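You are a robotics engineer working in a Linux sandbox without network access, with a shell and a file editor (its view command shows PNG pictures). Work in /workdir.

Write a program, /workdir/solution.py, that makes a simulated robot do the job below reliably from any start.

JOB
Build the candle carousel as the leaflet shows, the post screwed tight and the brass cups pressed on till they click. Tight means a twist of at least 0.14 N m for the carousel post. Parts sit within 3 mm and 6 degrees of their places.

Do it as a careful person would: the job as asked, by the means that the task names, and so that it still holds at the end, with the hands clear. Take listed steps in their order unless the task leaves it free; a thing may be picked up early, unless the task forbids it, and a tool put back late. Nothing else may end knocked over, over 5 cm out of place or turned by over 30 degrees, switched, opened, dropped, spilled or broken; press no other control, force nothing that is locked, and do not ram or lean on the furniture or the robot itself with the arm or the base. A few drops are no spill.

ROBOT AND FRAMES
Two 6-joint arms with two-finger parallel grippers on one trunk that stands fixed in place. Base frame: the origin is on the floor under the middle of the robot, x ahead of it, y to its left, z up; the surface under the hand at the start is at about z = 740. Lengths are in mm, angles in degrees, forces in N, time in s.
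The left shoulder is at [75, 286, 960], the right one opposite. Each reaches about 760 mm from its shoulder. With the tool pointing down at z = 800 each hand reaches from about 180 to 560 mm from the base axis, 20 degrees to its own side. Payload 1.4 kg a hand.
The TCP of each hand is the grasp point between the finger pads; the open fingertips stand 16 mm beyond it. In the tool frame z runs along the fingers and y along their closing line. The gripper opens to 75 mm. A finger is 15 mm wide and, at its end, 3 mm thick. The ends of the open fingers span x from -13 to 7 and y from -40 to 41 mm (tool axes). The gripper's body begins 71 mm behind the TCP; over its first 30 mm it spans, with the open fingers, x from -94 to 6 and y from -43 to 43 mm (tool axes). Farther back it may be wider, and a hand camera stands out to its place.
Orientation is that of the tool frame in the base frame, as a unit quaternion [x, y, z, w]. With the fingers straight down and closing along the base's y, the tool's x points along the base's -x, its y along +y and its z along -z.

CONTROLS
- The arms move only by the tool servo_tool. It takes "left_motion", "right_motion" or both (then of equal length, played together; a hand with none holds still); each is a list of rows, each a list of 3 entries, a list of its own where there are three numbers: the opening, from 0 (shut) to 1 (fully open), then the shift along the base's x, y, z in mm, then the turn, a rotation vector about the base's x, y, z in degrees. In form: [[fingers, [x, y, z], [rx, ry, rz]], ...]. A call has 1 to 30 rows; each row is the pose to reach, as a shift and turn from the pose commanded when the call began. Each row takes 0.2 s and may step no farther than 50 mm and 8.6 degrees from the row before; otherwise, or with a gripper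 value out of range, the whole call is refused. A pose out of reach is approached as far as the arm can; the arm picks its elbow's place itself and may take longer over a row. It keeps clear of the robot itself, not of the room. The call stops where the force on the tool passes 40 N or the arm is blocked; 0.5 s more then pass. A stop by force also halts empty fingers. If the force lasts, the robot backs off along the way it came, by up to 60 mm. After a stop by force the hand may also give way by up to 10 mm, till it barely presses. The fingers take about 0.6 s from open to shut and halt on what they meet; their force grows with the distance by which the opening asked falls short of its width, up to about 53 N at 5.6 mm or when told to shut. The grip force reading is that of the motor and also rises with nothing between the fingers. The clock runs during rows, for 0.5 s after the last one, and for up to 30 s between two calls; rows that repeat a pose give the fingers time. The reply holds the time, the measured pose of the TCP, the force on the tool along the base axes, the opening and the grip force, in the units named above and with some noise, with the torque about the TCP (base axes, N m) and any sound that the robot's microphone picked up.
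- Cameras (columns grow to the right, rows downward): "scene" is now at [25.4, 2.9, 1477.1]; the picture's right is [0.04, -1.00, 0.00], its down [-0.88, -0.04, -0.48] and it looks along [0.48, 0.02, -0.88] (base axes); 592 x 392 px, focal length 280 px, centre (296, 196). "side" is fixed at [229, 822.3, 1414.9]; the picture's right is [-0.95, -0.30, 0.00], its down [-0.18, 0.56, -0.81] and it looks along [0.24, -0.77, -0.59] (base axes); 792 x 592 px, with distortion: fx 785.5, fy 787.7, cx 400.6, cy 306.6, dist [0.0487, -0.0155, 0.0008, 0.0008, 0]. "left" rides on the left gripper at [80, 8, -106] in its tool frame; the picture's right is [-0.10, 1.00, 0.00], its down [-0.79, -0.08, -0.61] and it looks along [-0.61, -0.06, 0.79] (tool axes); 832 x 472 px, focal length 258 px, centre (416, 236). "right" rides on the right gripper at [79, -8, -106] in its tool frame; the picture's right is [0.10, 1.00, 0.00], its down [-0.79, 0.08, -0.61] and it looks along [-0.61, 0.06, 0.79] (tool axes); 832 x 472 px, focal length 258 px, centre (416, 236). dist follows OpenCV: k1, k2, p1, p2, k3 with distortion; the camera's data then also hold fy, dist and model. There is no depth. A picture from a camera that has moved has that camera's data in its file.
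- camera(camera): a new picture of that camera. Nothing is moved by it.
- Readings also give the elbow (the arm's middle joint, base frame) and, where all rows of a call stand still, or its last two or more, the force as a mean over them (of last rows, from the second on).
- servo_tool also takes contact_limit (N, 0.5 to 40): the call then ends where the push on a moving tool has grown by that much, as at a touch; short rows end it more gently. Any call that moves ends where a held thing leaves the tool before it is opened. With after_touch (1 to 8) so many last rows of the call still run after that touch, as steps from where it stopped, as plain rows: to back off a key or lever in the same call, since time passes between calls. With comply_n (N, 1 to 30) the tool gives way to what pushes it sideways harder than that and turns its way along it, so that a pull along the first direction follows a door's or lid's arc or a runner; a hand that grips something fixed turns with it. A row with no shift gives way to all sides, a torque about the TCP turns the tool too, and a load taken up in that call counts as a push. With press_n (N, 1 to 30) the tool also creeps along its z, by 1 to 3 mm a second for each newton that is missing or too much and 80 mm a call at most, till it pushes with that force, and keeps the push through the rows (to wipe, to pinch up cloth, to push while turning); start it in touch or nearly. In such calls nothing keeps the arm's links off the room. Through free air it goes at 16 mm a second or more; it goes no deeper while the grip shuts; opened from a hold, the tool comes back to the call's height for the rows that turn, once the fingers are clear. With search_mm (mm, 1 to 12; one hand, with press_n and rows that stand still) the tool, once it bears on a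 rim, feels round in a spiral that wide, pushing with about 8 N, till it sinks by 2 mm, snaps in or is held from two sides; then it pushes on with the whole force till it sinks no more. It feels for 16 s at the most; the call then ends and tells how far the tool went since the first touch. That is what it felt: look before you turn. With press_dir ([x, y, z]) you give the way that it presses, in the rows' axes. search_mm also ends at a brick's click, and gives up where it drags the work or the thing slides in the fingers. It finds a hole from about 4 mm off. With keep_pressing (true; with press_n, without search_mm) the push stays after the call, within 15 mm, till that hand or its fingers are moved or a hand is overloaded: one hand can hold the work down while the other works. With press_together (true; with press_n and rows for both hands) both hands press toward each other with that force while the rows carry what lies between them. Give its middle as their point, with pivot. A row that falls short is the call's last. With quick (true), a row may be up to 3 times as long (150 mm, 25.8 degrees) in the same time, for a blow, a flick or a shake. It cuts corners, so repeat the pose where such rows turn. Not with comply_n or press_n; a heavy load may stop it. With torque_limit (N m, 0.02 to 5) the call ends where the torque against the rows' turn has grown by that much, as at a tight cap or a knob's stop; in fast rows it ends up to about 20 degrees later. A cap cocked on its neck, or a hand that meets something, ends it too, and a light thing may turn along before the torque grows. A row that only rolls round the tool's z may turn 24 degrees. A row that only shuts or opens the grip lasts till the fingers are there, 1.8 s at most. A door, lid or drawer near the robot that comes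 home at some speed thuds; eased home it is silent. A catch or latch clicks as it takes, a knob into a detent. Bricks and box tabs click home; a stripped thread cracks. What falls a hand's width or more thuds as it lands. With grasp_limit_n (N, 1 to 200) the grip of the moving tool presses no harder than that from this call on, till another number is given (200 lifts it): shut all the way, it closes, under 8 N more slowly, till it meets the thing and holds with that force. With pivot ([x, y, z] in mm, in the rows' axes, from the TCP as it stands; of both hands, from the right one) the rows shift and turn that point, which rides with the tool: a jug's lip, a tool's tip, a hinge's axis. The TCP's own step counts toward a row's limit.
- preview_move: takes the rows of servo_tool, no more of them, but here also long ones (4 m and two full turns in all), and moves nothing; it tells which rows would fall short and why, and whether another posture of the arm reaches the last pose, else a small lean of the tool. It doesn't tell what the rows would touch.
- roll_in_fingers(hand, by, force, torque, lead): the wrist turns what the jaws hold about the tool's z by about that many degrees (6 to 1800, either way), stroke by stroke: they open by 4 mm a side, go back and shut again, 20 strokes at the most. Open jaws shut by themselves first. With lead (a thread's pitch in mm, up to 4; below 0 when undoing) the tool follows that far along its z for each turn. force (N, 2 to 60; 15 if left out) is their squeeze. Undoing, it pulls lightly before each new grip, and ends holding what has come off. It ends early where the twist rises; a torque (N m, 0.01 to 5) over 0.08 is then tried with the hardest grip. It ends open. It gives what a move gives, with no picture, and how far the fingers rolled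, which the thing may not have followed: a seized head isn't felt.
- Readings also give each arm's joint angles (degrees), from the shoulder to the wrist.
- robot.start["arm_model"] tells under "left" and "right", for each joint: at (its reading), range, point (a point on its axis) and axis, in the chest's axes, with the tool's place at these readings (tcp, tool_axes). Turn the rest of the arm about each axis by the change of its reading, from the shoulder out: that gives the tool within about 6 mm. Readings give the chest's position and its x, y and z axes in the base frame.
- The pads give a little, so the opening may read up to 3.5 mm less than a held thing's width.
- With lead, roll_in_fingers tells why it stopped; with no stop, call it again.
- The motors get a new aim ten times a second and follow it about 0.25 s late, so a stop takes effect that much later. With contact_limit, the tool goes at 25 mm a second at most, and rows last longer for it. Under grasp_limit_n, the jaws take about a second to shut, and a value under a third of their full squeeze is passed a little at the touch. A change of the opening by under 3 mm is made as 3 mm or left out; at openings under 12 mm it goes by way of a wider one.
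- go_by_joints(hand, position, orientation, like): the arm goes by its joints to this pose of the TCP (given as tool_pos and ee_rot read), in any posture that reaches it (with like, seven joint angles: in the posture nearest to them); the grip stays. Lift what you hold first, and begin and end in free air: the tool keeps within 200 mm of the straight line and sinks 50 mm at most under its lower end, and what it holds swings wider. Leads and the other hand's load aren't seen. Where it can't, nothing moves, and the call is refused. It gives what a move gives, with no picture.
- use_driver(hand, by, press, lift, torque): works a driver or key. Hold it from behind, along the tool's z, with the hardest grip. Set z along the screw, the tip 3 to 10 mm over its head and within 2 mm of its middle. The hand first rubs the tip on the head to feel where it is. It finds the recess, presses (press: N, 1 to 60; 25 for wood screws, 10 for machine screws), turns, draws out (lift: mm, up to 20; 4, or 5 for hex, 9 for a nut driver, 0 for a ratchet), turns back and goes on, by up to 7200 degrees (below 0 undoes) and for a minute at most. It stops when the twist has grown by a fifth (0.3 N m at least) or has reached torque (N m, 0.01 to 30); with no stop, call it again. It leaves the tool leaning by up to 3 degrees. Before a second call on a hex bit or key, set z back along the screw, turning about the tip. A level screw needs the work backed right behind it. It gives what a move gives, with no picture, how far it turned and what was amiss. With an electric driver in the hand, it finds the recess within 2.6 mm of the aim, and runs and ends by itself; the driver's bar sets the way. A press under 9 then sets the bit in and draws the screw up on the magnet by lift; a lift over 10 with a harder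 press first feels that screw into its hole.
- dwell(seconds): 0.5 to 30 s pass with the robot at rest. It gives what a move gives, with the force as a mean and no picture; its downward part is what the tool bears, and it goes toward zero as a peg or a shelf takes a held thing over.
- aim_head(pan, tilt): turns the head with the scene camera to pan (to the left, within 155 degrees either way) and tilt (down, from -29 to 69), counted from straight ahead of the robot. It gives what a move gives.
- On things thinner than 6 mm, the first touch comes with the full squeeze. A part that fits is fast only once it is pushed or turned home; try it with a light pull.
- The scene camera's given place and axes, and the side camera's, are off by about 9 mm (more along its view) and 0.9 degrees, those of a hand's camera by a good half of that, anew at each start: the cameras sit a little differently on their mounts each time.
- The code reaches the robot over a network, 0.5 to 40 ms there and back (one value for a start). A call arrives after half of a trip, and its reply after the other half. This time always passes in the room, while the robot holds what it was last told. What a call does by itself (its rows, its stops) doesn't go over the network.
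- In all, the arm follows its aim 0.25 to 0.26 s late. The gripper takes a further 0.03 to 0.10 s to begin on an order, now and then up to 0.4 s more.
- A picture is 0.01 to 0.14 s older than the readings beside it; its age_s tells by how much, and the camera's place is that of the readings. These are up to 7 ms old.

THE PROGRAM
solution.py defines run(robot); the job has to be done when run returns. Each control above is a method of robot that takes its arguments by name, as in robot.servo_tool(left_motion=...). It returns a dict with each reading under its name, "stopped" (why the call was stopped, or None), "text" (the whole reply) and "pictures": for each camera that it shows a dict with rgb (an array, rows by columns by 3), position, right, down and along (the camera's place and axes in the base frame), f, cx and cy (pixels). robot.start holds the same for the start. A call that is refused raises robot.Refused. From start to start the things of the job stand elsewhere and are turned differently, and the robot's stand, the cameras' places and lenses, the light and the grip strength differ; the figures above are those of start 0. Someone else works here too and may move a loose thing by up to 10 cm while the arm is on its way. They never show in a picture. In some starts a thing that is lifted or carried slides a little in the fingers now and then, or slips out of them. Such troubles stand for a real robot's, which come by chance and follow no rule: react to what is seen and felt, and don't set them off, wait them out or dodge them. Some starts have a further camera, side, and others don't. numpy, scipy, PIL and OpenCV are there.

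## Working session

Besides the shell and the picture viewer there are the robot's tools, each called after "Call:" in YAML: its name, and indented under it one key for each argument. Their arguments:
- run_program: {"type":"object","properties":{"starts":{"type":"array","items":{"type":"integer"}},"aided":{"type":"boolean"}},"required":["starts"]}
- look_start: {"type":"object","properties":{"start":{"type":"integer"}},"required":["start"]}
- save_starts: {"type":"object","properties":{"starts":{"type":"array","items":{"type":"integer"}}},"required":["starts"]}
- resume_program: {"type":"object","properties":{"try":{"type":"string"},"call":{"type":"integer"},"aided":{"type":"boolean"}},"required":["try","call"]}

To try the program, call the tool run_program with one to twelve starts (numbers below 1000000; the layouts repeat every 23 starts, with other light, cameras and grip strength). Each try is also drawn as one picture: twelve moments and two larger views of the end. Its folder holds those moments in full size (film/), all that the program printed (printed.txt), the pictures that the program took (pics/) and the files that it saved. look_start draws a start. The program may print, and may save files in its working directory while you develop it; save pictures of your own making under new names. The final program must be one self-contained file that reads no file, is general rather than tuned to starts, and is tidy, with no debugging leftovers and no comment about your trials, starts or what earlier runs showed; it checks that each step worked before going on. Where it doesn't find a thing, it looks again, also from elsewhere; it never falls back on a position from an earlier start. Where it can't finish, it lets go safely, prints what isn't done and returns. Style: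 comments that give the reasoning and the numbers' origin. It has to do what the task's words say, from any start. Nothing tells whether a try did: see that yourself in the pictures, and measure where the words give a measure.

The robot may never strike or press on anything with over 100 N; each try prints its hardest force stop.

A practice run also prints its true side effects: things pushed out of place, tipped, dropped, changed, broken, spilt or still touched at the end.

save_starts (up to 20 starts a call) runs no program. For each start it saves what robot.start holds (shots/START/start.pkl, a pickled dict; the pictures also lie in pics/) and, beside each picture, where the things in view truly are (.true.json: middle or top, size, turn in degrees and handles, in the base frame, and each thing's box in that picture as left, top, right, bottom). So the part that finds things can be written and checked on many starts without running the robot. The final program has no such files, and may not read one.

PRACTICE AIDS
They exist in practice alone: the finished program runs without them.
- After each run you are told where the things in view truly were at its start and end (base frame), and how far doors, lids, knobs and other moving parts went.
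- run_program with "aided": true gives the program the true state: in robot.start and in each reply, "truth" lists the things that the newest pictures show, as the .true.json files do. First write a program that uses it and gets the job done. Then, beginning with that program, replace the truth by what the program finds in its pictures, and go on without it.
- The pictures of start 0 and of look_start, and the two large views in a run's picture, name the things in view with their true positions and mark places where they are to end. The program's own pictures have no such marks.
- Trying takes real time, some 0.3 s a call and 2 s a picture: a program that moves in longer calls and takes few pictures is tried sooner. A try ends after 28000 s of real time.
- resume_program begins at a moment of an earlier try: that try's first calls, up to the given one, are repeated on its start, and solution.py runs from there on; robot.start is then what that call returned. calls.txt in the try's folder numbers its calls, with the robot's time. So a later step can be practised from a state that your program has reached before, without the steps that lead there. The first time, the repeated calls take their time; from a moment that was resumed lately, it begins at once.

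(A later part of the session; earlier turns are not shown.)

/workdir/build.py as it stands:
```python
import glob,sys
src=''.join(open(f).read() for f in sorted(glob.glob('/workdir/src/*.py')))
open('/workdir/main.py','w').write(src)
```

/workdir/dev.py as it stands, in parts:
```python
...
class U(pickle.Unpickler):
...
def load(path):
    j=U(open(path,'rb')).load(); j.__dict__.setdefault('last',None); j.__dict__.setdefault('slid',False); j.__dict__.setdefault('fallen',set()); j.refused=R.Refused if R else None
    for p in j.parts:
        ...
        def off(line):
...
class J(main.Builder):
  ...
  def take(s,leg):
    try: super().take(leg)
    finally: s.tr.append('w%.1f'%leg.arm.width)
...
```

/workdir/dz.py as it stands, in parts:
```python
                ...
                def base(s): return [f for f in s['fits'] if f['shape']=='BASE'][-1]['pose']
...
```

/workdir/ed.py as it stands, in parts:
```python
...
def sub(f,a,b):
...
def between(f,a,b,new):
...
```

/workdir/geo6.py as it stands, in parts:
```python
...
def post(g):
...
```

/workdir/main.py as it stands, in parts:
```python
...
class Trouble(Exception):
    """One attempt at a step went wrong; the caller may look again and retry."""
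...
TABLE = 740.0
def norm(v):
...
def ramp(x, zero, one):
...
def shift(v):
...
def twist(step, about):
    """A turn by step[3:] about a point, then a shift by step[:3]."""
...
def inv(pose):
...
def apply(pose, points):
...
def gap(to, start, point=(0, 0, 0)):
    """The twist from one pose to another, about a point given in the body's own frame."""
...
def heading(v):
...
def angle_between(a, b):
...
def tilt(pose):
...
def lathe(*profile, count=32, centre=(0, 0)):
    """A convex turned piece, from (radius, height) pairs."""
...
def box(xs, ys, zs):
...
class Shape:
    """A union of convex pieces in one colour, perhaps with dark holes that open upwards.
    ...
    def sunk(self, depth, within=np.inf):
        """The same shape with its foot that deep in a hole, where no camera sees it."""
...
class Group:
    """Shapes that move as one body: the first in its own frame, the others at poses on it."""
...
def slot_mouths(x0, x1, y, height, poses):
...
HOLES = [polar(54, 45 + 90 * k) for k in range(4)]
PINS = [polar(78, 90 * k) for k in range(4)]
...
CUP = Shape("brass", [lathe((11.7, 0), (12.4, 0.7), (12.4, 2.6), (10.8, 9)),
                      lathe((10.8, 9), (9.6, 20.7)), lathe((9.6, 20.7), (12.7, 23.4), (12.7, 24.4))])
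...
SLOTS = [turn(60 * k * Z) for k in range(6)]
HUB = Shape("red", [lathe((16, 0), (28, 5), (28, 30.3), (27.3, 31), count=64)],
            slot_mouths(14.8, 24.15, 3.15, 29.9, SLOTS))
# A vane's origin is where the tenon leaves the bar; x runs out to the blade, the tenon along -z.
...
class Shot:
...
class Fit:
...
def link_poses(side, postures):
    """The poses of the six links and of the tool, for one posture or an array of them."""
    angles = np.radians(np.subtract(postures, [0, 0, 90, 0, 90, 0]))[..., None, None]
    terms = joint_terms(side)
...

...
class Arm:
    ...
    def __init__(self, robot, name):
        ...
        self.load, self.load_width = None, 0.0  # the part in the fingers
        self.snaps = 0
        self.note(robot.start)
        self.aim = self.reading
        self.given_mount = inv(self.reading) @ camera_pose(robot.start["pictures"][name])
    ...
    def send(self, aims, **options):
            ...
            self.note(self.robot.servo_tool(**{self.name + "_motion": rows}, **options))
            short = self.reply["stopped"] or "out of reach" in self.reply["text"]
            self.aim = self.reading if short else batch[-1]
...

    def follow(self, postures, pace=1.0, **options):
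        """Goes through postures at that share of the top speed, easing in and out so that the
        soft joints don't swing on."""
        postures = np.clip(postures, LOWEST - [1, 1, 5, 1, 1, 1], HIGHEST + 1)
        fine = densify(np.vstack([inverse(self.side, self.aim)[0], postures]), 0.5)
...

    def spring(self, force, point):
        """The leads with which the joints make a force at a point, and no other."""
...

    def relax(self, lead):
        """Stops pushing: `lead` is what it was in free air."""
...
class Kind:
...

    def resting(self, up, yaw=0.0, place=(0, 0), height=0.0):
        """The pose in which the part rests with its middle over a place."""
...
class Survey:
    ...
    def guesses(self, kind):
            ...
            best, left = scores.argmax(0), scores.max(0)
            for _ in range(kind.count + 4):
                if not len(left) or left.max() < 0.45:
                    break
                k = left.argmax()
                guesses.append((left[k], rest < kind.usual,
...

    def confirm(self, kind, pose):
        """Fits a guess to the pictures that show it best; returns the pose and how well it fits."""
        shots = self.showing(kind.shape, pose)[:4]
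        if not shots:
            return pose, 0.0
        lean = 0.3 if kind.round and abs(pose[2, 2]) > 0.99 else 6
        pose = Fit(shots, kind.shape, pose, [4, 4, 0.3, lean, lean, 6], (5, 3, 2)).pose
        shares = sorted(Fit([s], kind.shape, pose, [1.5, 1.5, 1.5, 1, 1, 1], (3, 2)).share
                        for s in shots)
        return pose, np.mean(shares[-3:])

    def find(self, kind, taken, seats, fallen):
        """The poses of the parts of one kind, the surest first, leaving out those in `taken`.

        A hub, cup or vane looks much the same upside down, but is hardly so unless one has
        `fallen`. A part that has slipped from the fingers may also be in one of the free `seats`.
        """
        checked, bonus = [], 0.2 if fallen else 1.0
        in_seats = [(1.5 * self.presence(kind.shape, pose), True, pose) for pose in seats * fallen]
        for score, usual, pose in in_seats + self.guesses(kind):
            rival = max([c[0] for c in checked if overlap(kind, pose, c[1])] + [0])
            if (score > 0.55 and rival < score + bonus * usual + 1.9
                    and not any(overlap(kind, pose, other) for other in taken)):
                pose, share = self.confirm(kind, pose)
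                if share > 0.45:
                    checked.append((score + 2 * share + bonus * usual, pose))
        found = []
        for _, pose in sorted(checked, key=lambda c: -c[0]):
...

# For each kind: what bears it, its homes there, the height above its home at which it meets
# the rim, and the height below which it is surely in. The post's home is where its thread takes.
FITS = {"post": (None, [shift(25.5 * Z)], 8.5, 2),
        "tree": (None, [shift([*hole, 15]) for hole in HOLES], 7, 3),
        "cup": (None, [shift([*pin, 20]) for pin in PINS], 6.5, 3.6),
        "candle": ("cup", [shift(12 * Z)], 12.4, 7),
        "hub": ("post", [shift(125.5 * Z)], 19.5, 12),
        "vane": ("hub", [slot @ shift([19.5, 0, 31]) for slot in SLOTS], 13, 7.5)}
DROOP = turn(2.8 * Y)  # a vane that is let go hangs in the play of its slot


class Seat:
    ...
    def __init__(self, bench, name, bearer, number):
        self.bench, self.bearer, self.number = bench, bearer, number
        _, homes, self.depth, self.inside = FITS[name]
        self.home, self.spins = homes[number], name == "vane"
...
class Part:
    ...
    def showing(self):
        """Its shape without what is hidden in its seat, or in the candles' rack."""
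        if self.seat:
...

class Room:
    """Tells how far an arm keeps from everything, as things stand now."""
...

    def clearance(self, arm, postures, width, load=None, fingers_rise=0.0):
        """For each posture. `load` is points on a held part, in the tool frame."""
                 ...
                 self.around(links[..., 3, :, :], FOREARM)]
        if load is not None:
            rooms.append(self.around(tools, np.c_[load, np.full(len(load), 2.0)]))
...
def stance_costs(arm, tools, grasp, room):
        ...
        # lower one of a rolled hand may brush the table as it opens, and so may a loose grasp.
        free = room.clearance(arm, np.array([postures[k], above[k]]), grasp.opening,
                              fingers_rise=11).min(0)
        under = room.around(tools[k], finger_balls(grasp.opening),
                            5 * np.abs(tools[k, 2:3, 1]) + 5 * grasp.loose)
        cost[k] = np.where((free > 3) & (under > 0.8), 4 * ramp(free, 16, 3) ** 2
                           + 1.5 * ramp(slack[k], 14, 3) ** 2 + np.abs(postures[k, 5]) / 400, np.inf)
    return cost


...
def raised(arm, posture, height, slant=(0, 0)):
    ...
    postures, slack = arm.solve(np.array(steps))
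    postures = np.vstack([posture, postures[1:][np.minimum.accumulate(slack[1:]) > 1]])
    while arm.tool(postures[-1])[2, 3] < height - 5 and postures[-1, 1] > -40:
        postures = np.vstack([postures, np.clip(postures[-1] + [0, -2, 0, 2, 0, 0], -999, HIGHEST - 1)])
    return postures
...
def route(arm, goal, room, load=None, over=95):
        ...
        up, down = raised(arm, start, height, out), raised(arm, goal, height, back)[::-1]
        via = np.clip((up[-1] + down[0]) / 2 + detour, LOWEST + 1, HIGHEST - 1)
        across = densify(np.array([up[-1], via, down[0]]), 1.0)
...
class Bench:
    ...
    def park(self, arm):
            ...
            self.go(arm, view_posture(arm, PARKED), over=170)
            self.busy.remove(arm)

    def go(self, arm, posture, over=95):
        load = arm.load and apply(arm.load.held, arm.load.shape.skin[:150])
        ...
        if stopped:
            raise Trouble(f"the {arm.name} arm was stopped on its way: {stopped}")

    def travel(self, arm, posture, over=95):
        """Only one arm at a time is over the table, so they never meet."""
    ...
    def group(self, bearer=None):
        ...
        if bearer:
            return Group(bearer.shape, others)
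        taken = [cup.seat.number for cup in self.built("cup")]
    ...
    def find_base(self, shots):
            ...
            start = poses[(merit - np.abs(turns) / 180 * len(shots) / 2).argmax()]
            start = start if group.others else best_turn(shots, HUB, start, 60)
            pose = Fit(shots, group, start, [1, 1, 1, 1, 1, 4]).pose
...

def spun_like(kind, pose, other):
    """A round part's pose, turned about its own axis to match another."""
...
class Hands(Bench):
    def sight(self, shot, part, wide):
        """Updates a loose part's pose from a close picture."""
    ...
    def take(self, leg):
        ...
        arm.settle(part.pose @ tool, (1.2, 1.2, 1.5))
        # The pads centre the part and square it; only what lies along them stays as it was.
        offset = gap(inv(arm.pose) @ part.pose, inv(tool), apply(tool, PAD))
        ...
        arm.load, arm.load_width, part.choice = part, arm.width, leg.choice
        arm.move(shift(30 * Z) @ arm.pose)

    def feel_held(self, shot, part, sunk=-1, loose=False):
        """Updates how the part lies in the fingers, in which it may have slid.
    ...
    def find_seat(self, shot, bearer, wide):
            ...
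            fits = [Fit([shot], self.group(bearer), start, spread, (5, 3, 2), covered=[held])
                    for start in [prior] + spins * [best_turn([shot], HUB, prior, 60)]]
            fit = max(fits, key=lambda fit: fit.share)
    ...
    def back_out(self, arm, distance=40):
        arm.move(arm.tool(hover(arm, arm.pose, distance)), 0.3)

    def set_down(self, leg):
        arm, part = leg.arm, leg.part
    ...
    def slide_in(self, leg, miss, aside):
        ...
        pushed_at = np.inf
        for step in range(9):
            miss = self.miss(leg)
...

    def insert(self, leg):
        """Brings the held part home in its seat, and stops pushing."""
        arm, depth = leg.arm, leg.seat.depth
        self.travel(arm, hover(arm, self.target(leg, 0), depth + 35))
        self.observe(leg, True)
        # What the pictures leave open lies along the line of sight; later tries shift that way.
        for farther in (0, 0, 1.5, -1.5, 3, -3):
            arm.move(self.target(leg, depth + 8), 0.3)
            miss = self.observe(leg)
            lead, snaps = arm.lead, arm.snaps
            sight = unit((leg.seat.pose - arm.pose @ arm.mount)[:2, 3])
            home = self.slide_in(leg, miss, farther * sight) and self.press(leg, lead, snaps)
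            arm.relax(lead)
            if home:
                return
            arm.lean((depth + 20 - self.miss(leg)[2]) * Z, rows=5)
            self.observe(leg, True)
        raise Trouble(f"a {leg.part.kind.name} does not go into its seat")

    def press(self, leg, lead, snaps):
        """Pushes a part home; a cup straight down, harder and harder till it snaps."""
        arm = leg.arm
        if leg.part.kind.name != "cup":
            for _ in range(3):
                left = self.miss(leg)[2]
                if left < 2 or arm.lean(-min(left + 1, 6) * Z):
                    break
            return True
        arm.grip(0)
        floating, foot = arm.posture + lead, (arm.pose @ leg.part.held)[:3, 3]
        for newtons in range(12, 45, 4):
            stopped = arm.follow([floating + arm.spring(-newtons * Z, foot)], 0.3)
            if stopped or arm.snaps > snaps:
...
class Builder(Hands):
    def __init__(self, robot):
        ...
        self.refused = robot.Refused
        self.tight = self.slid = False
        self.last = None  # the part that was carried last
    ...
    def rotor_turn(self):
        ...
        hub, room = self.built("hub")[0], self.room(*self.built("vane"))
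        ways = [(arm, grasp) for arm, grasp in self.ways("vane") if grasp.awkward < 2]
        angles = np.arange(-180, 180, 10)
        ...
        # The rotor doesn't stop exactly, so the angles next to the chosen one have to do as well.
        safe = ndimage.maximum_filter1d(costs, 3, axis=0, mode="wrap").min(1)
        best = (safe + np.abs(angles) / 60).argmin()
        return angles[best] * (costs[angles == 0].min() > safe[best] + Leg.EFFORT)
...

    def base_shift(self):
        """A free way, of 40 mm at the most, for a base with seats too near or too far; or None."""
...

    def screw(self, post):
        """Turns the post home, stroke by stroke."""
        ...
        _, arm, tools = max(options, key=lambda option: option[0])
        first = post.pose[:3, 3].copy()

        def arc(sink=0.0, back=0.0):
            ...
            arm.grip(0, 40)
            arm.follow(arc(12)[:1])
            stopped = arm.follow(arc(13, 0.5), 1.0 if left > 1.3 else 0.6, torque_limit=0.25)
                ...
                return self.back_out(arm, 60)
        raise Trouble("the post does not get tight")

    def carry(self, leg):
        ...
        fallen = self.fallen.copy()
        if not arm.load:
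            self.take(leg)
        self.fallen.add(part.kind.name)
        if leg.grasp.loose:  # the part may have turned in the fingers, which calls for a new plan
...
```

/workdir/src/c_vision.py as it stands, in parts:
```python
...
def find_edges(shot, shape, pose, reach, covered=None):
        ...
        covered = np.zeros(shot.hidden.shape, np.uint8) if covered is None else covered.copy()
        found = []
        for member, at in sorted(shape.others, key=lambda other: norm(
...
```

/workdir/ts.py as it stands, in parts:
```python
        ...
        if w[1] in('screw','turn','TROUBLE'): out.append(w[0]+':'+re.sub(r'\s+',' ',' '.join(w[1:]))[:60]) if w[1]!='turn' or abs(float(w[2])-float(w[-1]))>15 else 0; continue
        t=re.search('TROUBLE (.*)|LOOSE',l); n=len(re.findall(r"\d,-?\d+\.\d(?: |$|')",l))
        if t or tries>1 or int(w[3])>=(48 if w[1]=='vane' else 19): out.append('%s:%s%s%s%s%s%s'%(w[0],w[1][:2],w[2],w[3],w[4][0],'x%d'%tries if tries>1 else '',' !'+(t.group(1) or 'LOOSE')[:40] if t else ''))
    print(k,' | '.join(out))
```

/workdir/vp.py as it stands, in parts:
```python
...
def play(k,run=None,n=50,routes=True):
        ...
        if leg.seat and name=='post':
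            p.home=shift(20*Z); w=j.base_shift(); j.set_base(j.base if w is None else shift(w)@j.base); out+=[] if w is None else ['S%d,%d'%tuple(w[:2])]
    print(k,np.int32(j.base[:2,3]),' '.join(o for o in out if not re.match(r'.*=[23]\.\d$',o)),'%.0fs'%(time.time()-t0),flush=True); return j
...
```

```bash
cd /workdir; export OMP_NUM_THREADS=1 OPENBLAS_NUM_THREADS=1; cat ed.py; cp -r src src_036; cat > e.py <<'E'
from ed import *
# --- arm: limits, stops, spring along a stroke
sub('d_arm','''        self.snaps = 0
''','''        self.snaps = 0
        self.adrift = False  # after a stop, the pose that is now commanded is only roughly known
''')
between('d_arm','''            short = self.reply["stopped"] or''','''    def follow(''','''            stopped = self.reply["stopped"] or "out of reach" in self.reply["text"] and "its reach"
            self.aim, self.adrift = (self.reading, True) if stopped else (batch[-1], self.adrift)
            if self.load and self.width < max(self.load_width - 7, self.load_width / 3):
                lost, self.load = self.load, None
                raise Trouble(f"a {lost.kind.name} slipped out of the {self.name} hand")
            if stopped:
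                return stopped
        return None

    def rest(self, always=False):
        """To be called in free air, where the commanded pose is close to the reading."""
        if self.adrift or always:
            self.aim, self.adrift = self.reading, False

''')
sub('d_arm','np.clip(postures, LOWEST - [1, 1, 5, 1, 1, 1], HIGHEST + 1)','np.clip(postures, LOWEST + [0.5, 0.5, -5, 0.5, 0.5, 0.5], HIGHEST - 0.5)')
between('d_arm','    def spring(','    def relax(','''    def spring(self, force, point, postures):
        """The leads with which the joints make a force at a point, and no other."""
        links = self.links(postures)[..., :6, :3, :]
        axes = (links[..., :3] * joint_axes(self.side)[:, None]).sum(-1)
        return np.cross(axes, point - links[..., 3]) @ force / 1000 / STIFFNESS

''')
# --- clearance: only the fingertips may come close to what is under them
between('g_world','    def clearance(','        if load is not None:','''    def clearance(self, arm, postures, width, load=None, tips_rise=0.0):
        """For each posture. `load` is points on a held part, in the tool frame."""
        links, balls = arm.links(postures), finger_balls(width)
        tools = links[..., 6, :, :]
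        rooms = [self.around(tools, balls, tips_rise * ramp(balls[:, 2], -20, 0)),
                 self.around(tools, hand_balls(width)),
                 self.around(links[..., 3, :, :], FOREARM)]
''')
between('h_plan','''        free = room.clearance(arm, np.array([postures[k]''','''    return cost
''','''        free = room.clearance(arm, np.array([postures[k], above[k]]), grasp.opening,
                              tips_rise=11).min(0)
        under = room.around(tools[k], finger_balls(grasp.opening),
                            5 * np.abs(tools[k, 2:3, 1]) + 5 * grasp.loose)
        cramped = 4 * ramp(free, 16, 3) ** 2 + 5 * ramp(free, 7, 3)
        strained = 1.5 * ramp(slack[k], 14, 3) ** 2 + np.abs(postures[k, 5]) / 400
        cost[k] = np.where((free > 3) & (under > 0.8), cramped + strained, np.inf)
''')
sub('h_plan','''np.minimum.accumulate(slack[1:]) > 1]])''','''np.minimum.accumulate(slack[1:]) > 2]])''')
sub('h_plan','''        postures = np.vstack([postures, np.clip(postures[-1] + [0, -2, 0, 2, 0, 0], -999, HIGHEST - 1)])''','''        postures = np.vstack([postures, np.minimum(postures[-1] + [0, -2, 0, 2, 0, 0], HIGHEST - 2)])''')
sub('h_plan','LOWEST + 1, HIGHEST - 1)','LOWEST + 2, HIGHEST - 2)')
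sub('i_bench','''            self.busy.remove(arm)
''','''            self.busy.remove(arm)
            arm.rest(always=True)
''')
sub('i_bench','''was stopped on its way: {stopped}")
''','''was stopped on its way: {stopped}")
        arm.rest()
''')
# --- seats: where the first try aims
between('g_world','# For each kind: what bears it','DROOP =','''# For each kind: what bears it, its homes there, the height above its home at which it meets
# the rim, the height below which it is surely in, and how much farther from the camera it seems
# to be in the fingers than it is. The post's home is where its thread takes.
FITS = {"post": (None, [shift(25.5 * Z)], 8.5, 2, 0),
        "tree": (None, [shift([*hole, 15]) for hole in HOLES], 7, 3, 0),
        "cup": (None, [shift([*pin, 20]) for pin in PINS], 6.3, 3.6, -1.1),
        "candle": ("cup", [shift(12 * Z)], 12.4, 7, 1.2),
        "hub": ("post", [shift(125.5 * Z)], 19.5, 12, 0.7),
        "vane": ("hub", [slot @ shift([19.5, 0, 31]) for slot in SLOTS], 13, 7.5, -0.9)}
''')
sub('g_world','_, homes, self.depth, self.inside = FITS[name]','_, homes, self.depth, self.inside, self.bias = FITS[name]')
between('j_handle','    def insert(','    def press(','''    def insert(self, leg):
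        """Brings the held part home in its seat, and stops pushing.

        What the pictures leave open lies along the line of sight. If the part comes to rest on
        the rim, the height that it seems to have there tells by how much they are off.
        """
        arm, seat = leg.arm, leg.seat
        self.travel(arm, bent(hover(arm, self.target(leg, 0), seat.depth + 35)))
        self.observe(leg, True)
        farther = [seat.bias]
        for spread in (0, 0, 0, 1.3, -1.3, 2.6, -2.6):
            arm.move(self.target(leg, seat.depth + 8), 0.3)
            miss = self.observe(leg)
            lead, snaps = arm.lead, arm.snaps
            sight = (seat.pose - arm.pose @ arm.mount)[:3, 3]
            sight /= norm(sight[:2])
            aside = (np.mean(farther[-2:]) + spread) * sight[:2]
            home = self.slide_in(leg, miss, aside) and self.press(leg, lead, snaps)
            above = self.miss(leg)[2] - seat.depth
            arm.relax(lead)
            if home:
                return
            if abs(above) < 3.5:
                farther += [np.clip(above / sight[2], -3, 3)] * (1 + (above > 0.5))
            arm.lean((seat.depth + 20 - self.miss(leg)[2]) * Z, rows=5)
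            self.observe(leg, True)
        raise Trouble(f"a {leg.part.kind.name} does not go into its seat")

''')
sub('j_handle','for step in range(9):','for step in range(6):')
sub('j_handle','arm.spring(-newtons * Z, foot)','arm.spring(-newtons * Z, foot, arm.posture)')
sub('j_handle','''        arm.move(arm.tool(hover(arm, arm.pose, distance)), 0.3)
''','''        arm.move(arm.tool(hover(arm, arm.pose, distance)), 0.3)
        arm.rest()
''')
sub('j_handle','''def spun_like(''','''def bent(posture):
    """Draws a stretched arm in by a few mm, so that its elbow stays safe when it sags."""
    return posture + max(LOWEST[2] + 7 - posture[2], 0) * np.array([0, -0.5, 1, -0.5, 0, 0])


def spun_like(''')
between('j_handle','    def sight(','        # The pads centre the part','''    def in_front(self, shot, part):
        """Where other parts hide a part in a picture."""
        def depths(other):
            return apply(inv(shot.eye) @ other.pose, other.shape.corners)[:, 2]

        return sum((shot.mask(other.shape, other.pose, 3) for other in self.parts
                    if depths(other).min() > 20 and depths(other).mean() < depths(part).mean() - 15),
                   np.zeros_like(shot.hidden))

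    def sight(self, shot, part, wide):
        """Updates a loose part's pose from a close picture; a `wide` search also finds it if it
        has been nudged or has tipped over."""
        kind, covered = part.kind, [self.in_front(shot, part)]

        def fit_from(start, spread, reaches):
            lean = 0.3 if kind.round and abs(start[2, 2]) > 0.98 else 4
            return Fit([shot], part.showing, start, [spread, spread, 1.5, lean, lean, spread + 1],
                       reaches, covered=covered)

        fit = fit_from(part.pose, 3, (6, 4, 3, 2))
        if fit.count < 25:
            return  # it is hidden from here, so what was seen before has to do
        if fit.share < (0.9 if wide else 0.6):
            about = apply(part.pose, part.shape.middle)
            tipped = [kind.resting(up, heading(part.pose[:, 0]), about[:2])
                      for up, _ in kind.rests[:min(kind.usual, 2)]
                      if wide and angle_between(up, part.pose[2, :3]) > 20]
            nudges = np.array([twist([x, y, 0, 0, 0, yaw], about) for x in range(-15, 16, 3)
                               for y in range(-15, 16, 3) for yaw in range(-16, 17, 4)])
            for pose, margin in zip([part.pose, *tipped], (0, 0.1, 0.1)):
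                other = fit_from(best_overlap(shot, part.shape, nudges @ pose), 6, (8, 5, 3, 2, 2))
                fit = other if other.share > fit.share + margin else fit
        if fit.share < 0.45:
            raise Trouble(f"a {kind.name} is not where it was")
        part.pose = fit.pose

    def take(self, leg):
        """Picks a part up; returns False if it lies so differently that a new plan is needed."""
        arm, part, grasp = leg.arm, leg.part, leg.grasp
        tool = inv(part.pose) @ leg.take
        arm.opening = grasp.opening
        self.travel(arm, bent(hover(arm, leg.take, 75)))
        before = part.pose
        self.sight(arm.look(), part, True)
        part.pose = spun_like(part.kind, part.pose, before)
        change = gap(part.pose @ tool, leg.take)
        if norm(change[:3]) > 14 or norm(change[3:]) > 15 or arm.solve(part.pose @ tool)[1] < -1:
            return False
        arm.follow([hover(arm, part.pose @ tool, 60)])
        arm.move(lifted(part.pose @ tool, 14), contact_limit=20)
        self.sight(arm.look(), part, False)
        part.pose = spun_like(part.kind, part.pose, before)
        arm.settle(lifted(part.pose @ tool, 14), (1.5, 1.5, 4))
        if not arm.lean(gap(part.pose @ tool, arm.pose)[:3], rows=5, contact_limit=20):
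            arm.settle(part.pose @ tool, (1.2, 1.2, 1.5))
        if norm(gap(part.pose @ tool, arm.pose)[:3]) > 6:
            raise Trouble(f"something keeps the fingers from a {part.kind.name}")
''')
sub('j_handle','''        arm.move(shift(30 * Z) @ arm.pose)
''','''        arm.move(shift(30 * Z) @ arm.pose)
        return True
''')
sub('k_job','''        if not arm.load:
            self.take(leg)
''','''        if not arm.load and not self.take(leg):
            part.failures[leg.choice] -= 2
            return
''')
# --- rotor
between('k_job','''        ways = [(arm, grasp) for arm, grasp in self.ways("vane") if grasp.awkward < 2]''','''        angles =''','''        ways = [(arm, grasp) for arm, grasp in self.ways("vane") if grasp.awkward < 5]
''')
sub('k_job','''        safe = ndimage.maximum_filter1d(costs, 3, axis=0, mode="wrap").min(1)
''','''        safe = np.minimum(ndimage.maximum_filter1d(costs, 3, axis=0, mode="wrap"), costs + 4).min(1)
''')
# --- screwing and shifting the base
between('k_job','    def base_shift(','    def screw(','''    def base_place(self, middle):
        """A free place within 40 mm from which the base's seats are neither too near nor too far."""
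        wanted = np.clip(np.clip(middle[0], 330, 430) - middle[0], -38, 38)
        things = np.vstack([self.clutter] + [apply(part.pose, part.shape.skin)
                                             for part in self.parts if not part.seat])
        places = middle + box(wanted * np.array([1, 0.75, 0.5]), (0, -12, 12), (0,))
        return next((place for place in places
                     if abs(wanted) > 25 and norm((things - place)[:, :2]).min() > 110), middle)

    def shift_base(self, arm, way):
        """With open fingers round the post: lifts the base a little and sets it down aside."""
        lead, start = arm.lead, arm.pose
        arm.grip(0, 40)
        arm.lean(18 * Z, rows=5)  # its weight of 4 N and the joints' friction take half of this
        goal = shift(way + (arm.pose - start)[2, 3] * Z) @ start
        arm.move(goal, 0.15)
        arm.settle(goal, (2, 2, 6))
        arm.follow([arm.solve(shift(way - 5 * Z) @ start)[0] + lead], 0.15)
        arm.relax(lead)
        arm.grip(45)
        self.set_base(shift((arm.pose - start)[:3, 3] * [1, 1, 0]) @ self.base)
        self.find_seat(arm.look(), None, True)

''')
sub('k_job','''        first = post.pose[:3, 3].copy()
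''','''        first, place = post.pose[:3, 3].copy(), self.base_place(self.base[:3, 3])
''')
between('k_job','''            arm.follow(arc(12)[:1])''','''        raise Trouble("the post does not get tight")''','''            # Pushing down keeps the base from sliding or turning along.
            stroke = arc(1, 0.5)
            stroke += arm.spring(-12 * Z, post.pose[:3, 3], stroke)
            arm.follow(stroke[:1], 0.3)
            stopped = arm.follow(stroke, 1.0 if left > 1.3 else 0.6, torque_limit=0.25)
            arm.relax(lead)
            arm.grip(45)
            arm.follow(arc()[:np.abs(arc() - arm.posture).sum(1).argmin() + 1][::-1])
            left = thread_left()
            if stopped and "torque" in stopped and left < 0.8:
                post.home = post.seat.home = shift(20 * Z)
                self.set_base(self.base)
                way = (place - self.base[:3, 3]) * [1, 1, 0]
                self.tight = self.shifted or norm(way) < 15
                if not self.tight:  # one more stroke follows, to be sure that it has stayed tight
                    self.shifted = True
                    arm.follow(arc()[:len(tools) // 2])
                    self.shift_base(arm, way)
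                arm.opening = 75
                return self.back_out(arm, 60)
''')
sub('k_job','self.tight = self.slid = False','self.tight = self.shifted = False')
E
python e.py && python build.py && python -c "import main" && sed -i "s/j.__dict__.setdefault('slid',False)/j.__dict__.setdefault('shifted',j.__dict__.get('slid',False)); [a.__dict__.setdefault('adrift',False) for a in j.arms]; [p.seat.__dict__.setdefault('bias',0) for p in j.parts if p.seat]/; s/    try: super().take(leg)/    try: r=super().take(leg); s.tr+=[] if r else ['REPLAN']; return r/" dev.py && sed -i "s/w=j.base_shift(); j.set_base(j.base if w is None else shift(w)@j.base); out+=\[\] if w is None else/w=j.base_place(j.base[:3,3])-j.base[:3,3]; j.set_base(shift(w)@j.base); out+=[] if norm(w)<1 else/" vp.py && sed -i "s/'TROUBLE (.\*)|LOOSE'/'TROUBLE (.*)|LOOSE|REPLAN'/; s/t.group(1) or 'LOOSE'/t.group(1) or t.group(0)/" ts.py; grep -n "FITS\[" main.py
```

```text
"development only: small editing helpers"
def sub(f,a,b):
    f='/workdir/src/'+f; s=open(f).read(); assert s.count(a)==1,(f,a,s.count(a)); open(f,'w').write(s.replace(a,b))
def between(f,a,b,new):
    f='/workdir/src/'+f; s=open(f).read(); assert s.count(a)==1,(f,a,s.count(a)); i=s.index(a); j=s.index(b,i+1) if b else len(s); open(f,'w').write(s[:i]+new+s[j:])
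1117:        _, homes, self.depth, self.inside = FITS[name]
1540:        bearer, homes = FITS[name][:2]Traceback (most recent call last):
  File "/workdir/e.py", line 3, in <module>
    sub('d_arm','''        self.snaps = 0
    ~~~^^^^^^^^^^^^^^^^^^^^^^^^^^^^^^^^^^
    ''','''        self.snaps = 0
    ^^^^^^^^^^^^^^^^^^^^^^^^^^^^^
            self.adrift = False  # after a stop, the pose that is now commanded is only roughly known
            ^^^^^^^^^^^^^^^^^^^^^^^^^^^^^^^^^^^^^^^^^^^^^^^^^^^^^^^^^^^^^^^^^^^^^^^^^^^^^^^^^^^^^^^^^
    ''')
    ^^^^
  File "/workdir/ed.py", line 3, in sub
    f='/workdir/src/'+f; s=open(f).read(); assert s.count(a)==1,(f,a,s.count(a)); open(f,'w').write(s.replace(a,b))
                           ~~~~^^^
FileNotFoundError: [Errno 2] No such file or directory: '/workdir/src/d_arm'
```

```bash
cd /workdir; export OMP_NUM_THREADS=1 OPENBLAS_NUM_THREADS=1; sed -i "s#f='/workdir/src/'+f;#f='/workdir/src/'+f.removesuffix('.py')+'.py';#" ed.py; cat >> e.py <<'E'
sub('d_arm','''            stopped = self.reply["stopped"] or "out of reach" in self.reply["text"] and "its reach"
''','''            short = "out of reach" in self.reply["text"]
            stopped = self.reply["stopped"] or "out of reach" * short
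''')
sub('j_handle','for step in range(6):','for step in range(8):')
between('j_handle','''        farther = [seat.bias]''','''            arm.move(self.target(leg, seat.depth + 8)''','''        farther = seat.bias
        for spread in np.copysign(1.3, seat.bias) * np.array([0, 0, 1, -1, 2, -2]):
''')
sub('j_handle','''            aside = (np.mean(farther[-2:]) + spread) * sight[:2]
''','''            aside = (farther + spread) * sight[:2]
''')
sub('j_handle','''            if abs(above) < 3.5:
                farther += [np.clip(above / sight[2], -3, 3)] * (1 + (above > 0.5))
''','''            if 0.7 < above < 3.5:
                farther = max(above / sight[2], -3)
''')
# the hub's slots are only looked for once it is on the post
sub('b_shapes','''HUB = Shape("red", [lathe((16, 0), (28, 5), (28, 30.3), (27.3, 31), count=64)],
            slot_mouths(14.8, 24.15, 3.15, 29.9, SLOTS))''','''HUB = Shape("red", [lathe((16, 0), (28, 5), (28, 30.3), (27.3, 31), count=64)])
SLOTTED_HUB = Shape("red", HUB.pieces, slot_mouths(14.8, 24.15, 3.15, 29.9, SLOTS))''')
sub('i_bench','return Group(bearer.shape, others)','return Group(SLOTTED_HUB if bearer.shape is HUB else bearer.shape, others)')
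sub('i_bench','best_turn(shots, HUB, start, 60)','best_turn(shots, SLOTTED_HUB, start, 60)')
sub('j_handle','best_turn([shot], HUB, prior, 60)','best_turn([shot], SLOTTED_HUB, prior, 60)')
E
python e.py && python build.py && python -c "import main" && sed -i "s/j.__dict__.setdefault('slid',False)/j.__dict__.setdefault('shifted',j.__dict__.get('slid',False)); [a.__dict__.setdefault('adrift',False) for a in j.arms]; [p.seat.__dict__.setdefault('bias',0) for p in j.parts if p.seat]/; s/    try: super().take(leg)/    try: r=super().take(leg); s.tr+=[] if r else ['REPLAN']; return r/" dev.py && sed -i "s/w=j.base_shift(); j.set_base(j.base if w is None else shift(w)@j.base); out+=\[\] if w is None else/w=j.base_place(j.base[:3,3])-j.base[:3,3]; j.set_base(shift(w)@j.base); out+=[] if norm(w)<1 else/" vp.py && sed -i "s/'TROUBLE (.\*)|LOOSE'/'TROUBLE (.*)|LOOSE|REPLAN'/; s/t.group(1) or 'LOOSE'/t.group(1) or t.group(0)/" ts.py; (python vp.py 17 13 0 > o1.txt 2>&1 &  python vp.py 19 21 4 > o2.txt 2>&1; wait); cat o1.txt o2.txt
```

```text
17 [460  43] por6=4.4 S-38,0 trr3=4.0 trr2=4.1 trr22>7.7 trr20>8.3 cur7>5.0 car24>4.3 car5>4.3 v2l4=4.1 T40 v1l15>6.8 v1l4=4.0 v3l3>8.1 v3l1=5.8 v0l23>12.5 v0l20>9.3 v0r1=6.4 T-80 v5l170>14.8 v5l15>6.9 v5l4=4.1 105s
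13 [ 449 -102] por7>4.7 trr6>5.0 no hand can bring a cup to its seat 23s
0 [448  -3] trr6=5.8 cur7>4.9 cur18>13.6 cur8>6.9 v4l4>9.0 v5l173>12.4 v1l170>15.8 v5l4=4.2 v0r15>7.1 v0r4=4.5 T-70 v1r15>7.2 v1r4=4.0 T-60 v3l21>9.1 v3r15>6.6 v3r4=4.0 T-60 v2l16>10.5 v2r15>6.7 v2r4=4.0 126s
19 [317  39] S38,0 cur1>6.9 v2l15>5.4 v3l17>11.6 v0l21>8.4 v0l10>5.2 v3r15>5.6 v5l15>8.5 v5l4>5.7 T30 v1l175>11.7 127s
21 [460  45] por6=4.4 S-38,0 trr3=4.2 trr4>4.9 trl8>7.6 cul7>5.0 car24>4.3 car4>4.3 v4l4=4.2 T30 v2l2=4.1 v1l15>6.9 v1l4=4.1 v5l16>10.1 v5l1=6.7 T130 v0l16>7.4 v0l4=4.1 80s
4 [436  53] por6=4.4 S-38,0 trr2=4.0 trr4>4.9 trr6>6.7 cur4>4.3 cur6>4.7 car23>4.3 car23>4.3 v0l14>7.5 v0r15>5.6 v1l21>9.0 v1r15>6.4 v2l14>9.6 v2r15>7.0 v2l2=4.2 T90 v5l14>8.3 v5r15>5.5 v3l172>10.7 127s
```

```bash
cd /workdir; export OMP_NUM_THREADS=1 OPENBLAS_NUM_THREADS=1; cat > e.py <<'E'
from off import *
import sv,see,vw
j=ck(36,13,50); S=sv.shots_of(36,13,50,j); survey=Survey(S); kind=KINDS['cup']
c=[p for p in j.loose('cup') if tilt(p.pose)>20][0]; print(desc(c.pose)); print([desc(p.pose) for p in ck(36,13,451).loose('cup')])
for score,usual,pose in survey.guesses(kind):
    if norm((pose-c.pose)[:2,3])<60:
        p,share=survey.confirm(kind,pose); print('%.2f'%score,usual,desc(pose),'%.2f'%share,desc(p))
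true=max(ck(36,13,451).loose('cup'),key=lambda p:p.pose[0,3]).pose
sh=survey.showing(CUP,true)[:8]; print([int(norm(s.eye[:3,3]-true[:3,3])) for s in sh])
vw.montage([see.draw(s,[(CUP,true)],(30,24),7,true[:3,3]+12*Z) for s in sh],4,'v/a.png',['']*8)
E
python e.py
```

```text
(342,403,755) yaw 170 up [ 1.  -0.  -0.2]
['(505,-225,740) yaw -0 up [0. 0. 1.]', '(744,-308,740) yaw -1 up [0. 0. 1.]']
0.91 True (284,404,740) yaw 0 up [0. 0. 1.] 0.29 (285,404,740) yaw -0 up [0. 0. 1.]
0.89 True (332,404,740) yaw 0 up [0. 0. 1.] 0.24 (332,403,740) yaw -0 up [0. 0. 1.]
0.99 False (300,401,753) yaw -12 up [1. 0. 0.] 0.37 (302,402,751) yaw -8 up [ 1.  -0.   0.1]
0.95 False (316,407,753) yaw 168 up [1. 0. 0.] 0.46 (317,405,749) yaw 173 up [1.  0.  0.3]
0.95 False (344,401,753) yaw -12 up [1. 0. 0.] 0.50 (342,403,755) yaw 170 up [ 1.  -0.  -0.2]
0.86 False (332,404,764) yaw 0 up [ 0.  0. -1.] 0.25 (332,403,764) yaw 1 up [ 0. -0. -1.]
0.84 False (284,404,764) yaw 0 up [ 0.  0. -1.] 0.30 (285,404,764) yaw 0 up [-0.  0. -1.]
[448, 472, 491, 570, 658, 682, 602, 709]
```

View /workdir/v/a.png

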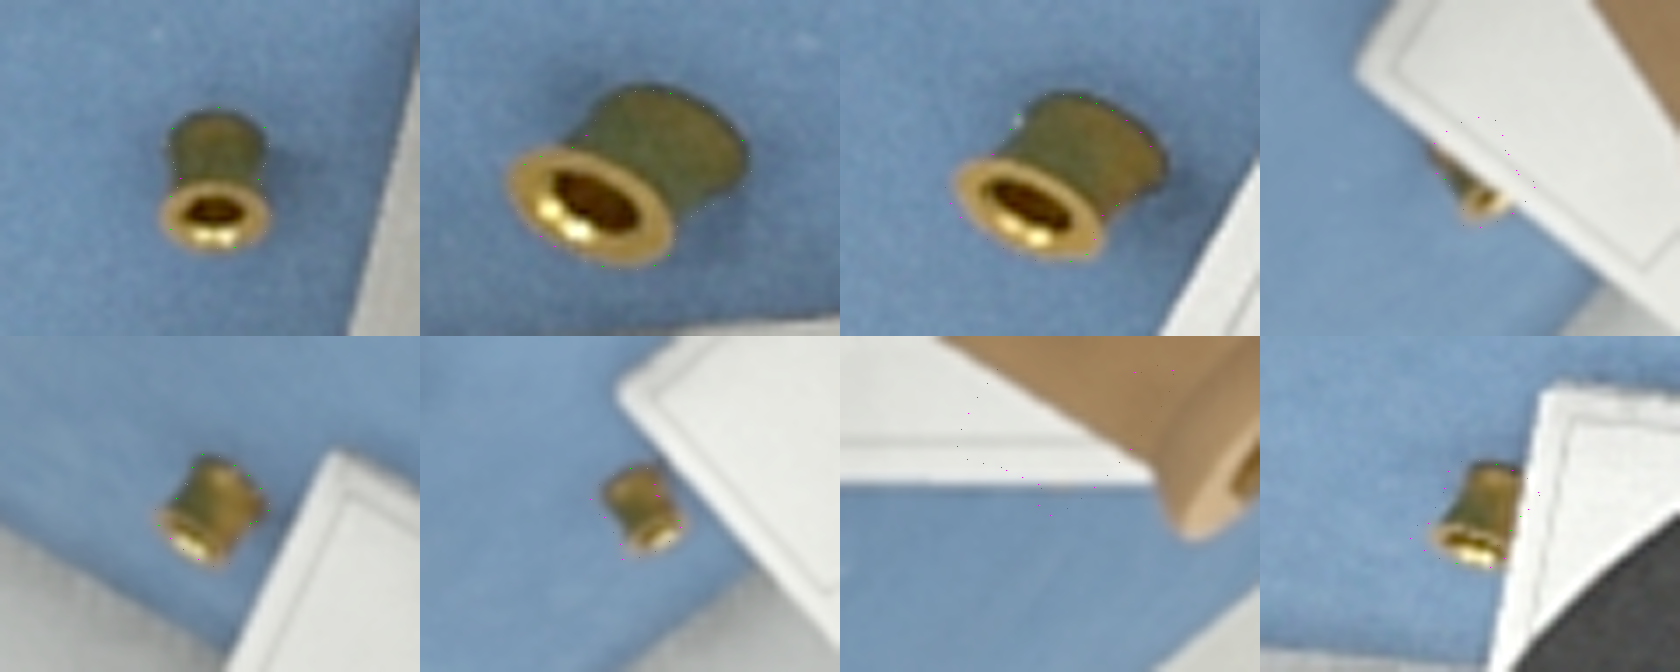

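```bash
cd /workdir; export OMP_NUM_THREADS=1 OPENBLAS_NUM_THREADS=1; cat truth.py | head -30; cat > mg.py <<'E'
"development only: margins of true and false finds in first surveys"
from off import *
import sv,see,sys,pickle
for k in sys.argv[1:]:
    run=sorted(glob.glob(f'runs/*_start{k}/ck_50.pkl'))[-1][5:8]; j=ck(run,k,50); S=sv.shots_of(run,k,50,j); survey=Survey(S); out=[]
    for name,kind in KINDS.items():
        C=[]
        for score,usual,pose in survey.guesses(kind):
            if any(overlap(kind,pose,c[3]) and c[1]>=usual and c[2]>0.75 for c in C): continue
            p,share=survey.confirm(kind,pose); C.append((score,usual,share,p))
        pickle.dump(C,open(f'v/mg_{k}_{name}.pkl','wb'))
        F=[]
        for c in sorted(C,key=lambda c:-(c[0]+2*c[2]+c[1])):
            if not any(overlap(kind,c[3],f[3]) for f in F): F.append(c)
        f=lambda c:'%.2f/%.2f%s'%(c[0],c[2],'' if c[1] else '*')
        good=F[:kind.count]; w=min(good,key=lambda c:c[0]+2*c[2]); 
        out.append(name[:2]+' '+f(w)+('(%d,%d)'%tuple(w[3][:2,3]) if w[0]<0.9 or w[2]<0.75 else '')+(' > '+f(F[kind.count]) if len(F)>kind.count else '')+('' if len(good)==kind.count else ' MISSING'))
    print(k,' | '.join(out),flush=True)
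E
(python mg.py 0 1 2 3 4 5 6 7 8 9 10 11 > o1.txt 2>&1 &  python mg.py 12 13 14 15 16 17 18 19 20 21 22 > o2.txt 2>&1; wait); cat o1.txt o2.txt | cut -c1-200
```

```text
import json,glob
def truth(i):
    seen={}
    for f in glob.glob(f'/workdir/shots/{i}/pics/*.true.json'):
        d=json.load(open(f))
        for k,v in d.items():
            if isinstance(v,list):
                for t in v:
                    seen[(t['name'],tuple(t.get('centre',t.get('top',[]))))]=t
    return sorted(seen.values(),key=lambda t:t['name'])
0 po 0.84/0.97(495,-143) > 0.56/0.31* | tr 0.99/0.95 > 0.69/0.44 | cu 0.95/0.96 > 0.71/0.30 | ca 0.76/0.68(541,-253) > 0.47/0.18 | hu 1.01/0.97 | va 0.87/0.98(604,192) > 0.63/0.47
1 po 0.75/0.94(604,-37) > 0.56/0.32* | tr 1.04/0.96 > 0.65/0.57 | cu 0.99/0.96 > 0.75/0.33 | ca 0.76/0.65(539,-249) > 0.48/0.18 | hu 1.12/0.98 | va 1.01/0.88 > 0.58/0.40
2 po 0.96/0.96 > 0.59/0.37* | tr 1.04/0.99 | cu 1.04/0.96 > 0.90/0.33 | ca 0.72/0.67(461,-395) > 0.48/0.27 | hu 1.02/0.98 | va 1.08/0.78 > 0.50/0.10
3 po 0.74/0.93(567,-150) > 0.62/0.34* | tr 1.11/0.99 > 0.46/0.29 | cu 0.99/0.95 > 0.90/0.30 | ca 0.75/0.68(472,-401) > 0.55/0.19 | hu 1.03/0.98 | va 0.93/0.91 > 0.58/0.47
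4 po 0.88/0.95(523,-90) > 0.51/0.38* | tr 0.83/0.86(632,-120) | cu 0.95/0.83 > 0.73/0.28 | ca 0.76/0.70(546,-305) > 0.51/0.71 | hu 1.08/0.92 | va 1.06/0.71(539,235) > 0.65/0.46
5 po 0.72/0.94(599,-15) > 0.63/0.53* | tr 1.12/0.97 > 0.48/0.23 | cu 1.04/0.95 > 0.94/0.23 | ca 0.72/0.66(509,-245) > 0.52/0.26 | hu 1.04/0.98 | va 0.90/0.92 > 0.51/0.41
6 po 0.92/0.97 > 0.56/0.34* | tr 1.07/0.95 | cu 1.11/0.91 > 0.93/0.28 | ca 0.69/0.63(537,-394) > 0.58/0.23 | hu 1.06/0.95 | va 0.91/0.93 > 0.71/0.72
7 po 0.85/0.95(540,-120) > 0.55/0.37* | tr 0.99/0.92 | cu 1.04/0.82 > 0.66/0.32 | ca 0.77/0.66(478,-224) > 0.54/0.21 | hu 1.00/0.98 | va 0.96/0.85 > 0.47/0.39
8 po 0.75/0.95(587,-218) > 0.59/0.32* | tr 0.89/0.83(600,-443) | cu 1.17/0.92 > 0.96/0.29 | ca 0.78/0.69(535,-350) > 0.48/0.30 | hu 0.99/0.98 | va 0.89/0.91(485,164) > 0.61/0.24
9 po 0.74/0.97(589,-66) > 0.59/0.35* | tr 1.05/0.93 | cu 0.97/0.93 > 0.88/0.25 | ca 0.72/0.63(471,-213) > 0.51/0.23 | hu 0.97/0.95 | va 1.08/0.87 > 0.63/0.65
10 po 0.78/0.95(594,92) > 0.55/0.33* | tr 1.11/0.93 | cu 1.17/0.96 > 0.71/0.27 | ca 0.83/0.70(575,-256) > 0.46/0.27 | hu 0.98/0.98 | va 0.98/0.83 > 0.55/0.57
11 po 0.73/0.95(666,-95) > 0.58/0.38* | tr 1.08/0.94 > 0.56/0.22 | cu 1.00/0.90 > 0.98/0.19 | ca 0.74/0.67(495,-399) > 0.47/0.23 | hu 0.91/0.97 | va 0.94/0.89 > 0.56/0.32
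12 po 0.82/0.95(587,12) > 0.58/0.26* | tr 1.13/0.93 | cu 0.96/0.99 > 0.60/0.37 | ca 0.86/0.66(516,-180) > 0.47/0.24 | hu 0.86/0.99(610,261) | va 0.89/0.91(449,389) > 0.75/0.42
13 po 0.69/0.94(640,-139) > 0.55/0.33* | tr 0.99/0.95 | cu 0.91/0.29(285,403) > 0.90/0.24 | ca 0.76/0.68(558,-348) > 0.50/0.29 | hu 1.14/0.99 | va 0.81/0.86(566,163) > 0.60/0.27
14 po 0.89/0.96(528,-84) > 0.56/0.32* | tr 0.97/0.86 > 0.51/0.25 | cu 0.95/0.83 > 0.58/0.43 | ca 0.75/0.70(561,-245) > 0.51/0.22 | hu 0.91/0.98 | va 0.90/0.89(467,287) > 0.60/0.26
15 po 0.88/0.92(450,-203) > 0.55/0.40* | tr 1.03/0.94 | cu 1.15/0.94 > 0.94/0.29 | ca 0.69/0.62(438,-269) > 0.57/0.30 | hu 1.04/0.95 | va 0.71/0.92(493,125) > 0.51/0.17
16 po 0.72/0.91(627,-160) > 0.56/0.29* | tr 1.25/0.88 | cu 1.02/0.92 > 0.96/0.25 | ca 0.75/0.68(527,-374) > 0.57/0.29 | hu 0.98/0.97 | va 1.07/0.76 > 0.61/0.43
17 po 0.86/0.97(572,-92) > 0.56/0.40* | tr 1.01/0.98 > 0.46/0.40 | cu 1.02/0.98 > 0.69/0.32 | ca 0.85/0.67(562,-240) > 0.54/0.29 | hu 1.01/0.97 | va 1.04/0.80 > 0.68/0.42
18 po 0.74/0.93(623,-83) > 0.57/0.40* | tr 1.23/0.87 | cu 0.97/0.97 > 0.90/0.26 | ca 0.75/0.64(490,-233) > 0.57/0.22 | hu 1.17/0.96 | va 0.90/0.92(493,245) > 0.65/0.23
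19 po 0.83/0.96(531,-111) > 0.62/0.42* | tr 1.12/0.95 > 0.45/0.23 | cu 1.15/0.90 > 0.83/0.26 | ca 0.69/0.66(463,-261) > 0.46/0.13 | hu 1.00/0.95 | va 1.03/0.86 > 0.54/0.53
20 po 0.74/0.96(590,-61) > 0.56/0.36* | tr 1.14/0.98 | cu 1.11/0.74(292,-191) > 0.99/0.24 | ca 0.57/0.60(391,-278) > 0.50/0.32 | hu 1.03/0.94 | va 0.90/0.90(511,192) > 0.52/0.25
21 po 0.81/0.97(617,-106) > 0.62/0.38* | tr 1.06/0.92 > 0.51/0.26 | cu 1.11/0.98 > 0.72/0.34 | ca 0.81/0.65(478,-159) > 0.51/0.25 | hu 0.90/0.99(361,230) > 0.53/0.14 | va 1.08/0.77 > 0.55/0.10
22 po 0.77/0.86(472,-186) > 0.48/0.32* | tr 1.03/0.94 | cu 1.31/0.81 > 0.97/0.32 | ca 0.64/0.59(535,-234) > 0.53/0.25 | hu 1.06/0.96 | va 0.88/0.88(538,267) > 0.53/0.08
```

```bash
cd /workdir; export OMP_NUM_THREADS=1 OPENBLAS_NUM_THREADS=1; cat > e.py <<'E'
from ed import *
between('f_parts','''            for _ in range(kind.count + 4):''','''                k = left.argmax()''','''            for _ in range(kind.count + (14 if rest < kind.usual else 4)):
                if not len(left) or left.max() < (0.25 if rest < kind.usual else 0.5):
                    break
''')
between('f_parts','''    def confirm(''','''        found = []''','''    def confirm(self, kind, pose):
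        """Fits a guess to the pictures that show it best; returns the pose and how well it fits."""
        shots, shape = self.showing(kind.shape, pose)[:4], kind.showing(pose)
        if not shots:
            return pose, 0.0
        lean = 0.3 if kind.round and abs(pose[2, 2]) > 0.99 else 6
        pose = Fit(shots, shape, pose, [4, 4, 0.3, lean, lean, 6], (5, 3, 2)).pose
        shares = sorted(Fit([s], shape, pose, [1.5, 1.5, 1.5, 1, 1, 1], (3, 2)).share for s in shots)
        return pose, np.mean(shares[-3:])

    def find(self, kind, taken, seats, fallen):
        """The poses of the parts of one kind, the surest first, leaving out those in `taken`.

        A hub, cup or vane looks much the same upside down, but is hardly so unless one has
        `fallen`. A part that has slipped from the fingers may also be in one of the free `seats`.
        True parts fit with a share of 0.7 or more; wax bars and the like reach 0.5.
        """
        checked, bonus = [], 0.2 if fallen else 1.0
        in_seats = [(1.5 * self.presence(kind.shape, pose), True, pose) for pose in seats * fallen]
        for score, usual, pose in in_seats + self.guesses(kind):
            rival = max([c[0] for c in checked if overlap(kind, pose, c[1])] + [0])
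            if (score > 0.25 and rival < score + bonus * usual + 1.9
                    and not any(overlap(kind, pose, other) for other in taken)):
                pose, share = self.confirm(kind, pose)
                if share > 0.55 and score + 2 * share > 1.8:
                    checked.append((score + 2 * share + bonus * usual, pose))
''')
sub('f_parts','''    def resting(self''','''    def showing(self, pose):
        """The shape of a loose part, without what is hidden in the candles' rack."""
        in_rack = self.shape is CANDLE and tilt(pose) < 10 and pose[2, 3] > TABLE + 2.5
        return self.shape.sunk(14) if in_rack else self.shape

    def resting(self''')
between('g_world','''        """Its shape without what is hidden in its seat, or''','''class Room''','''        """Its shape without what is hidden in its seat or rack."""
        return self.shape.sunk(self.seat.hides) if self.seat else self.kind.showing(self.pose)


''')
E
python e.py; python build.py; sed -i 's/print(k,/print(k,"%.0fs"%(time.time()-t0),/; s/; survey=Survey(S); out=\[\]/; survey=Survey(S); out=[]; t0=time.time()/' mg.py; (python mg.py 0 4 6 9 > o1.txt 2>&1 &  python mg.py 13 14 20 22 > o2.txt 2>&1; wait); cat o1.txt o2.txt | cut -c1-220
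```

```text
0 11s po 0.84/0.97(495,-143) > 0.35/0.20 | tr 0.99/0.95 > 0.69/0.44 | cu 0.95/0.96 > 0.64/0.33 | ca 0.76/0.94(513,-338) > 0.40/0.24 | hu 1.01/0.97 > 0.32/0.04 | va 0.87/0.98(604,192) > 0.63/0.47
4 7s po 0.88/0.95(523,-90) > 0.38/0.15 | tr 0.83/0.86(632,-120) > 0.42/0.28 | cu 0.95/0.83 > 0.49/0.55 | ca 0.76/0.95(546,-305) > 0.51/0.71 | hu 1.08/0.92 > 0.28/0.08 | va 1.06/0.71(539,235) > 0.65/0.46
6 9s po 0.92/0.97 > 0.29/0.20 | tr 1.07/0.95 > 0.29/0.07 | cu 1.11/0.91 > 0.93/0.28 | ca 0.69/0.88(537,-394) > 0.58/0.23 | hu 1.06/0.95 > 0.25/0.18 | va 0.91/0.93 > 0.71/0.72
9 8s po 0.74/0.97(589,-66) > 0.40/0.17 | tr 1.05/0.93 > 0.43/0.30 | cu 0.97/0.93 > 0.88/0.25 | ca 0.84/0.57(475,-169) > 0.33/0.56 | hu 0.97/0.95 > 0.35/0.13 | va 1.08/0.87 > 0.63/0.65
13 10s po 0.69/0.94(640,-139) > 0.30/0.15 | tr 0.99/0.95 > 0.33/0.28 | cu 0.75/0.96(743,-308) > 0.91/0.29 | ca 0.76/0.93(558,-348) > 0.33/0.50 | hu 1.14/0.99 > 0.25/0.18 | va 0.81/0.86(566,163) > 0.53/0.58
14 8s po 0.89/0.96(528,-84) > 0.31/0.14 | tr 0.97/0.86 > 0.51/0.25 | cu 0.95/0.83 > 0.58/0.43 | ca 0.84/0.90(564,-155) > 0.26/0.43 | hu 0.91/0.98 > 0.26/0.05 | va 0.90/0.89(467,287) > 0.60/0.26
20 6s po 0.74/0.96(590,-61) > 0.36/0.15 | tr 1.14/0.98 | cu 1.11/0.74(292,-191) > 0.99/0.24 | ca 0.57/0.86(391,-278) > 0.50/0.32 | hu 1.03/0.94 > 0.27/0.17 | va 0.90/0.90(511,192) > 0.50/0.54
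22 6s po 0.77/0.86(472,-186) > 0.40/0.15 | tr 1.03/0.94 > 0.38/0.34 | cu 1.31/0.81 > 0.97/0.32 | ca 0.64/0.84(535,-234) > 0.33/0.39 | hu 1.06/0.96 > 0.28/0.10 | va 0.88/0.88(538,267) > 0.55/0.49
```

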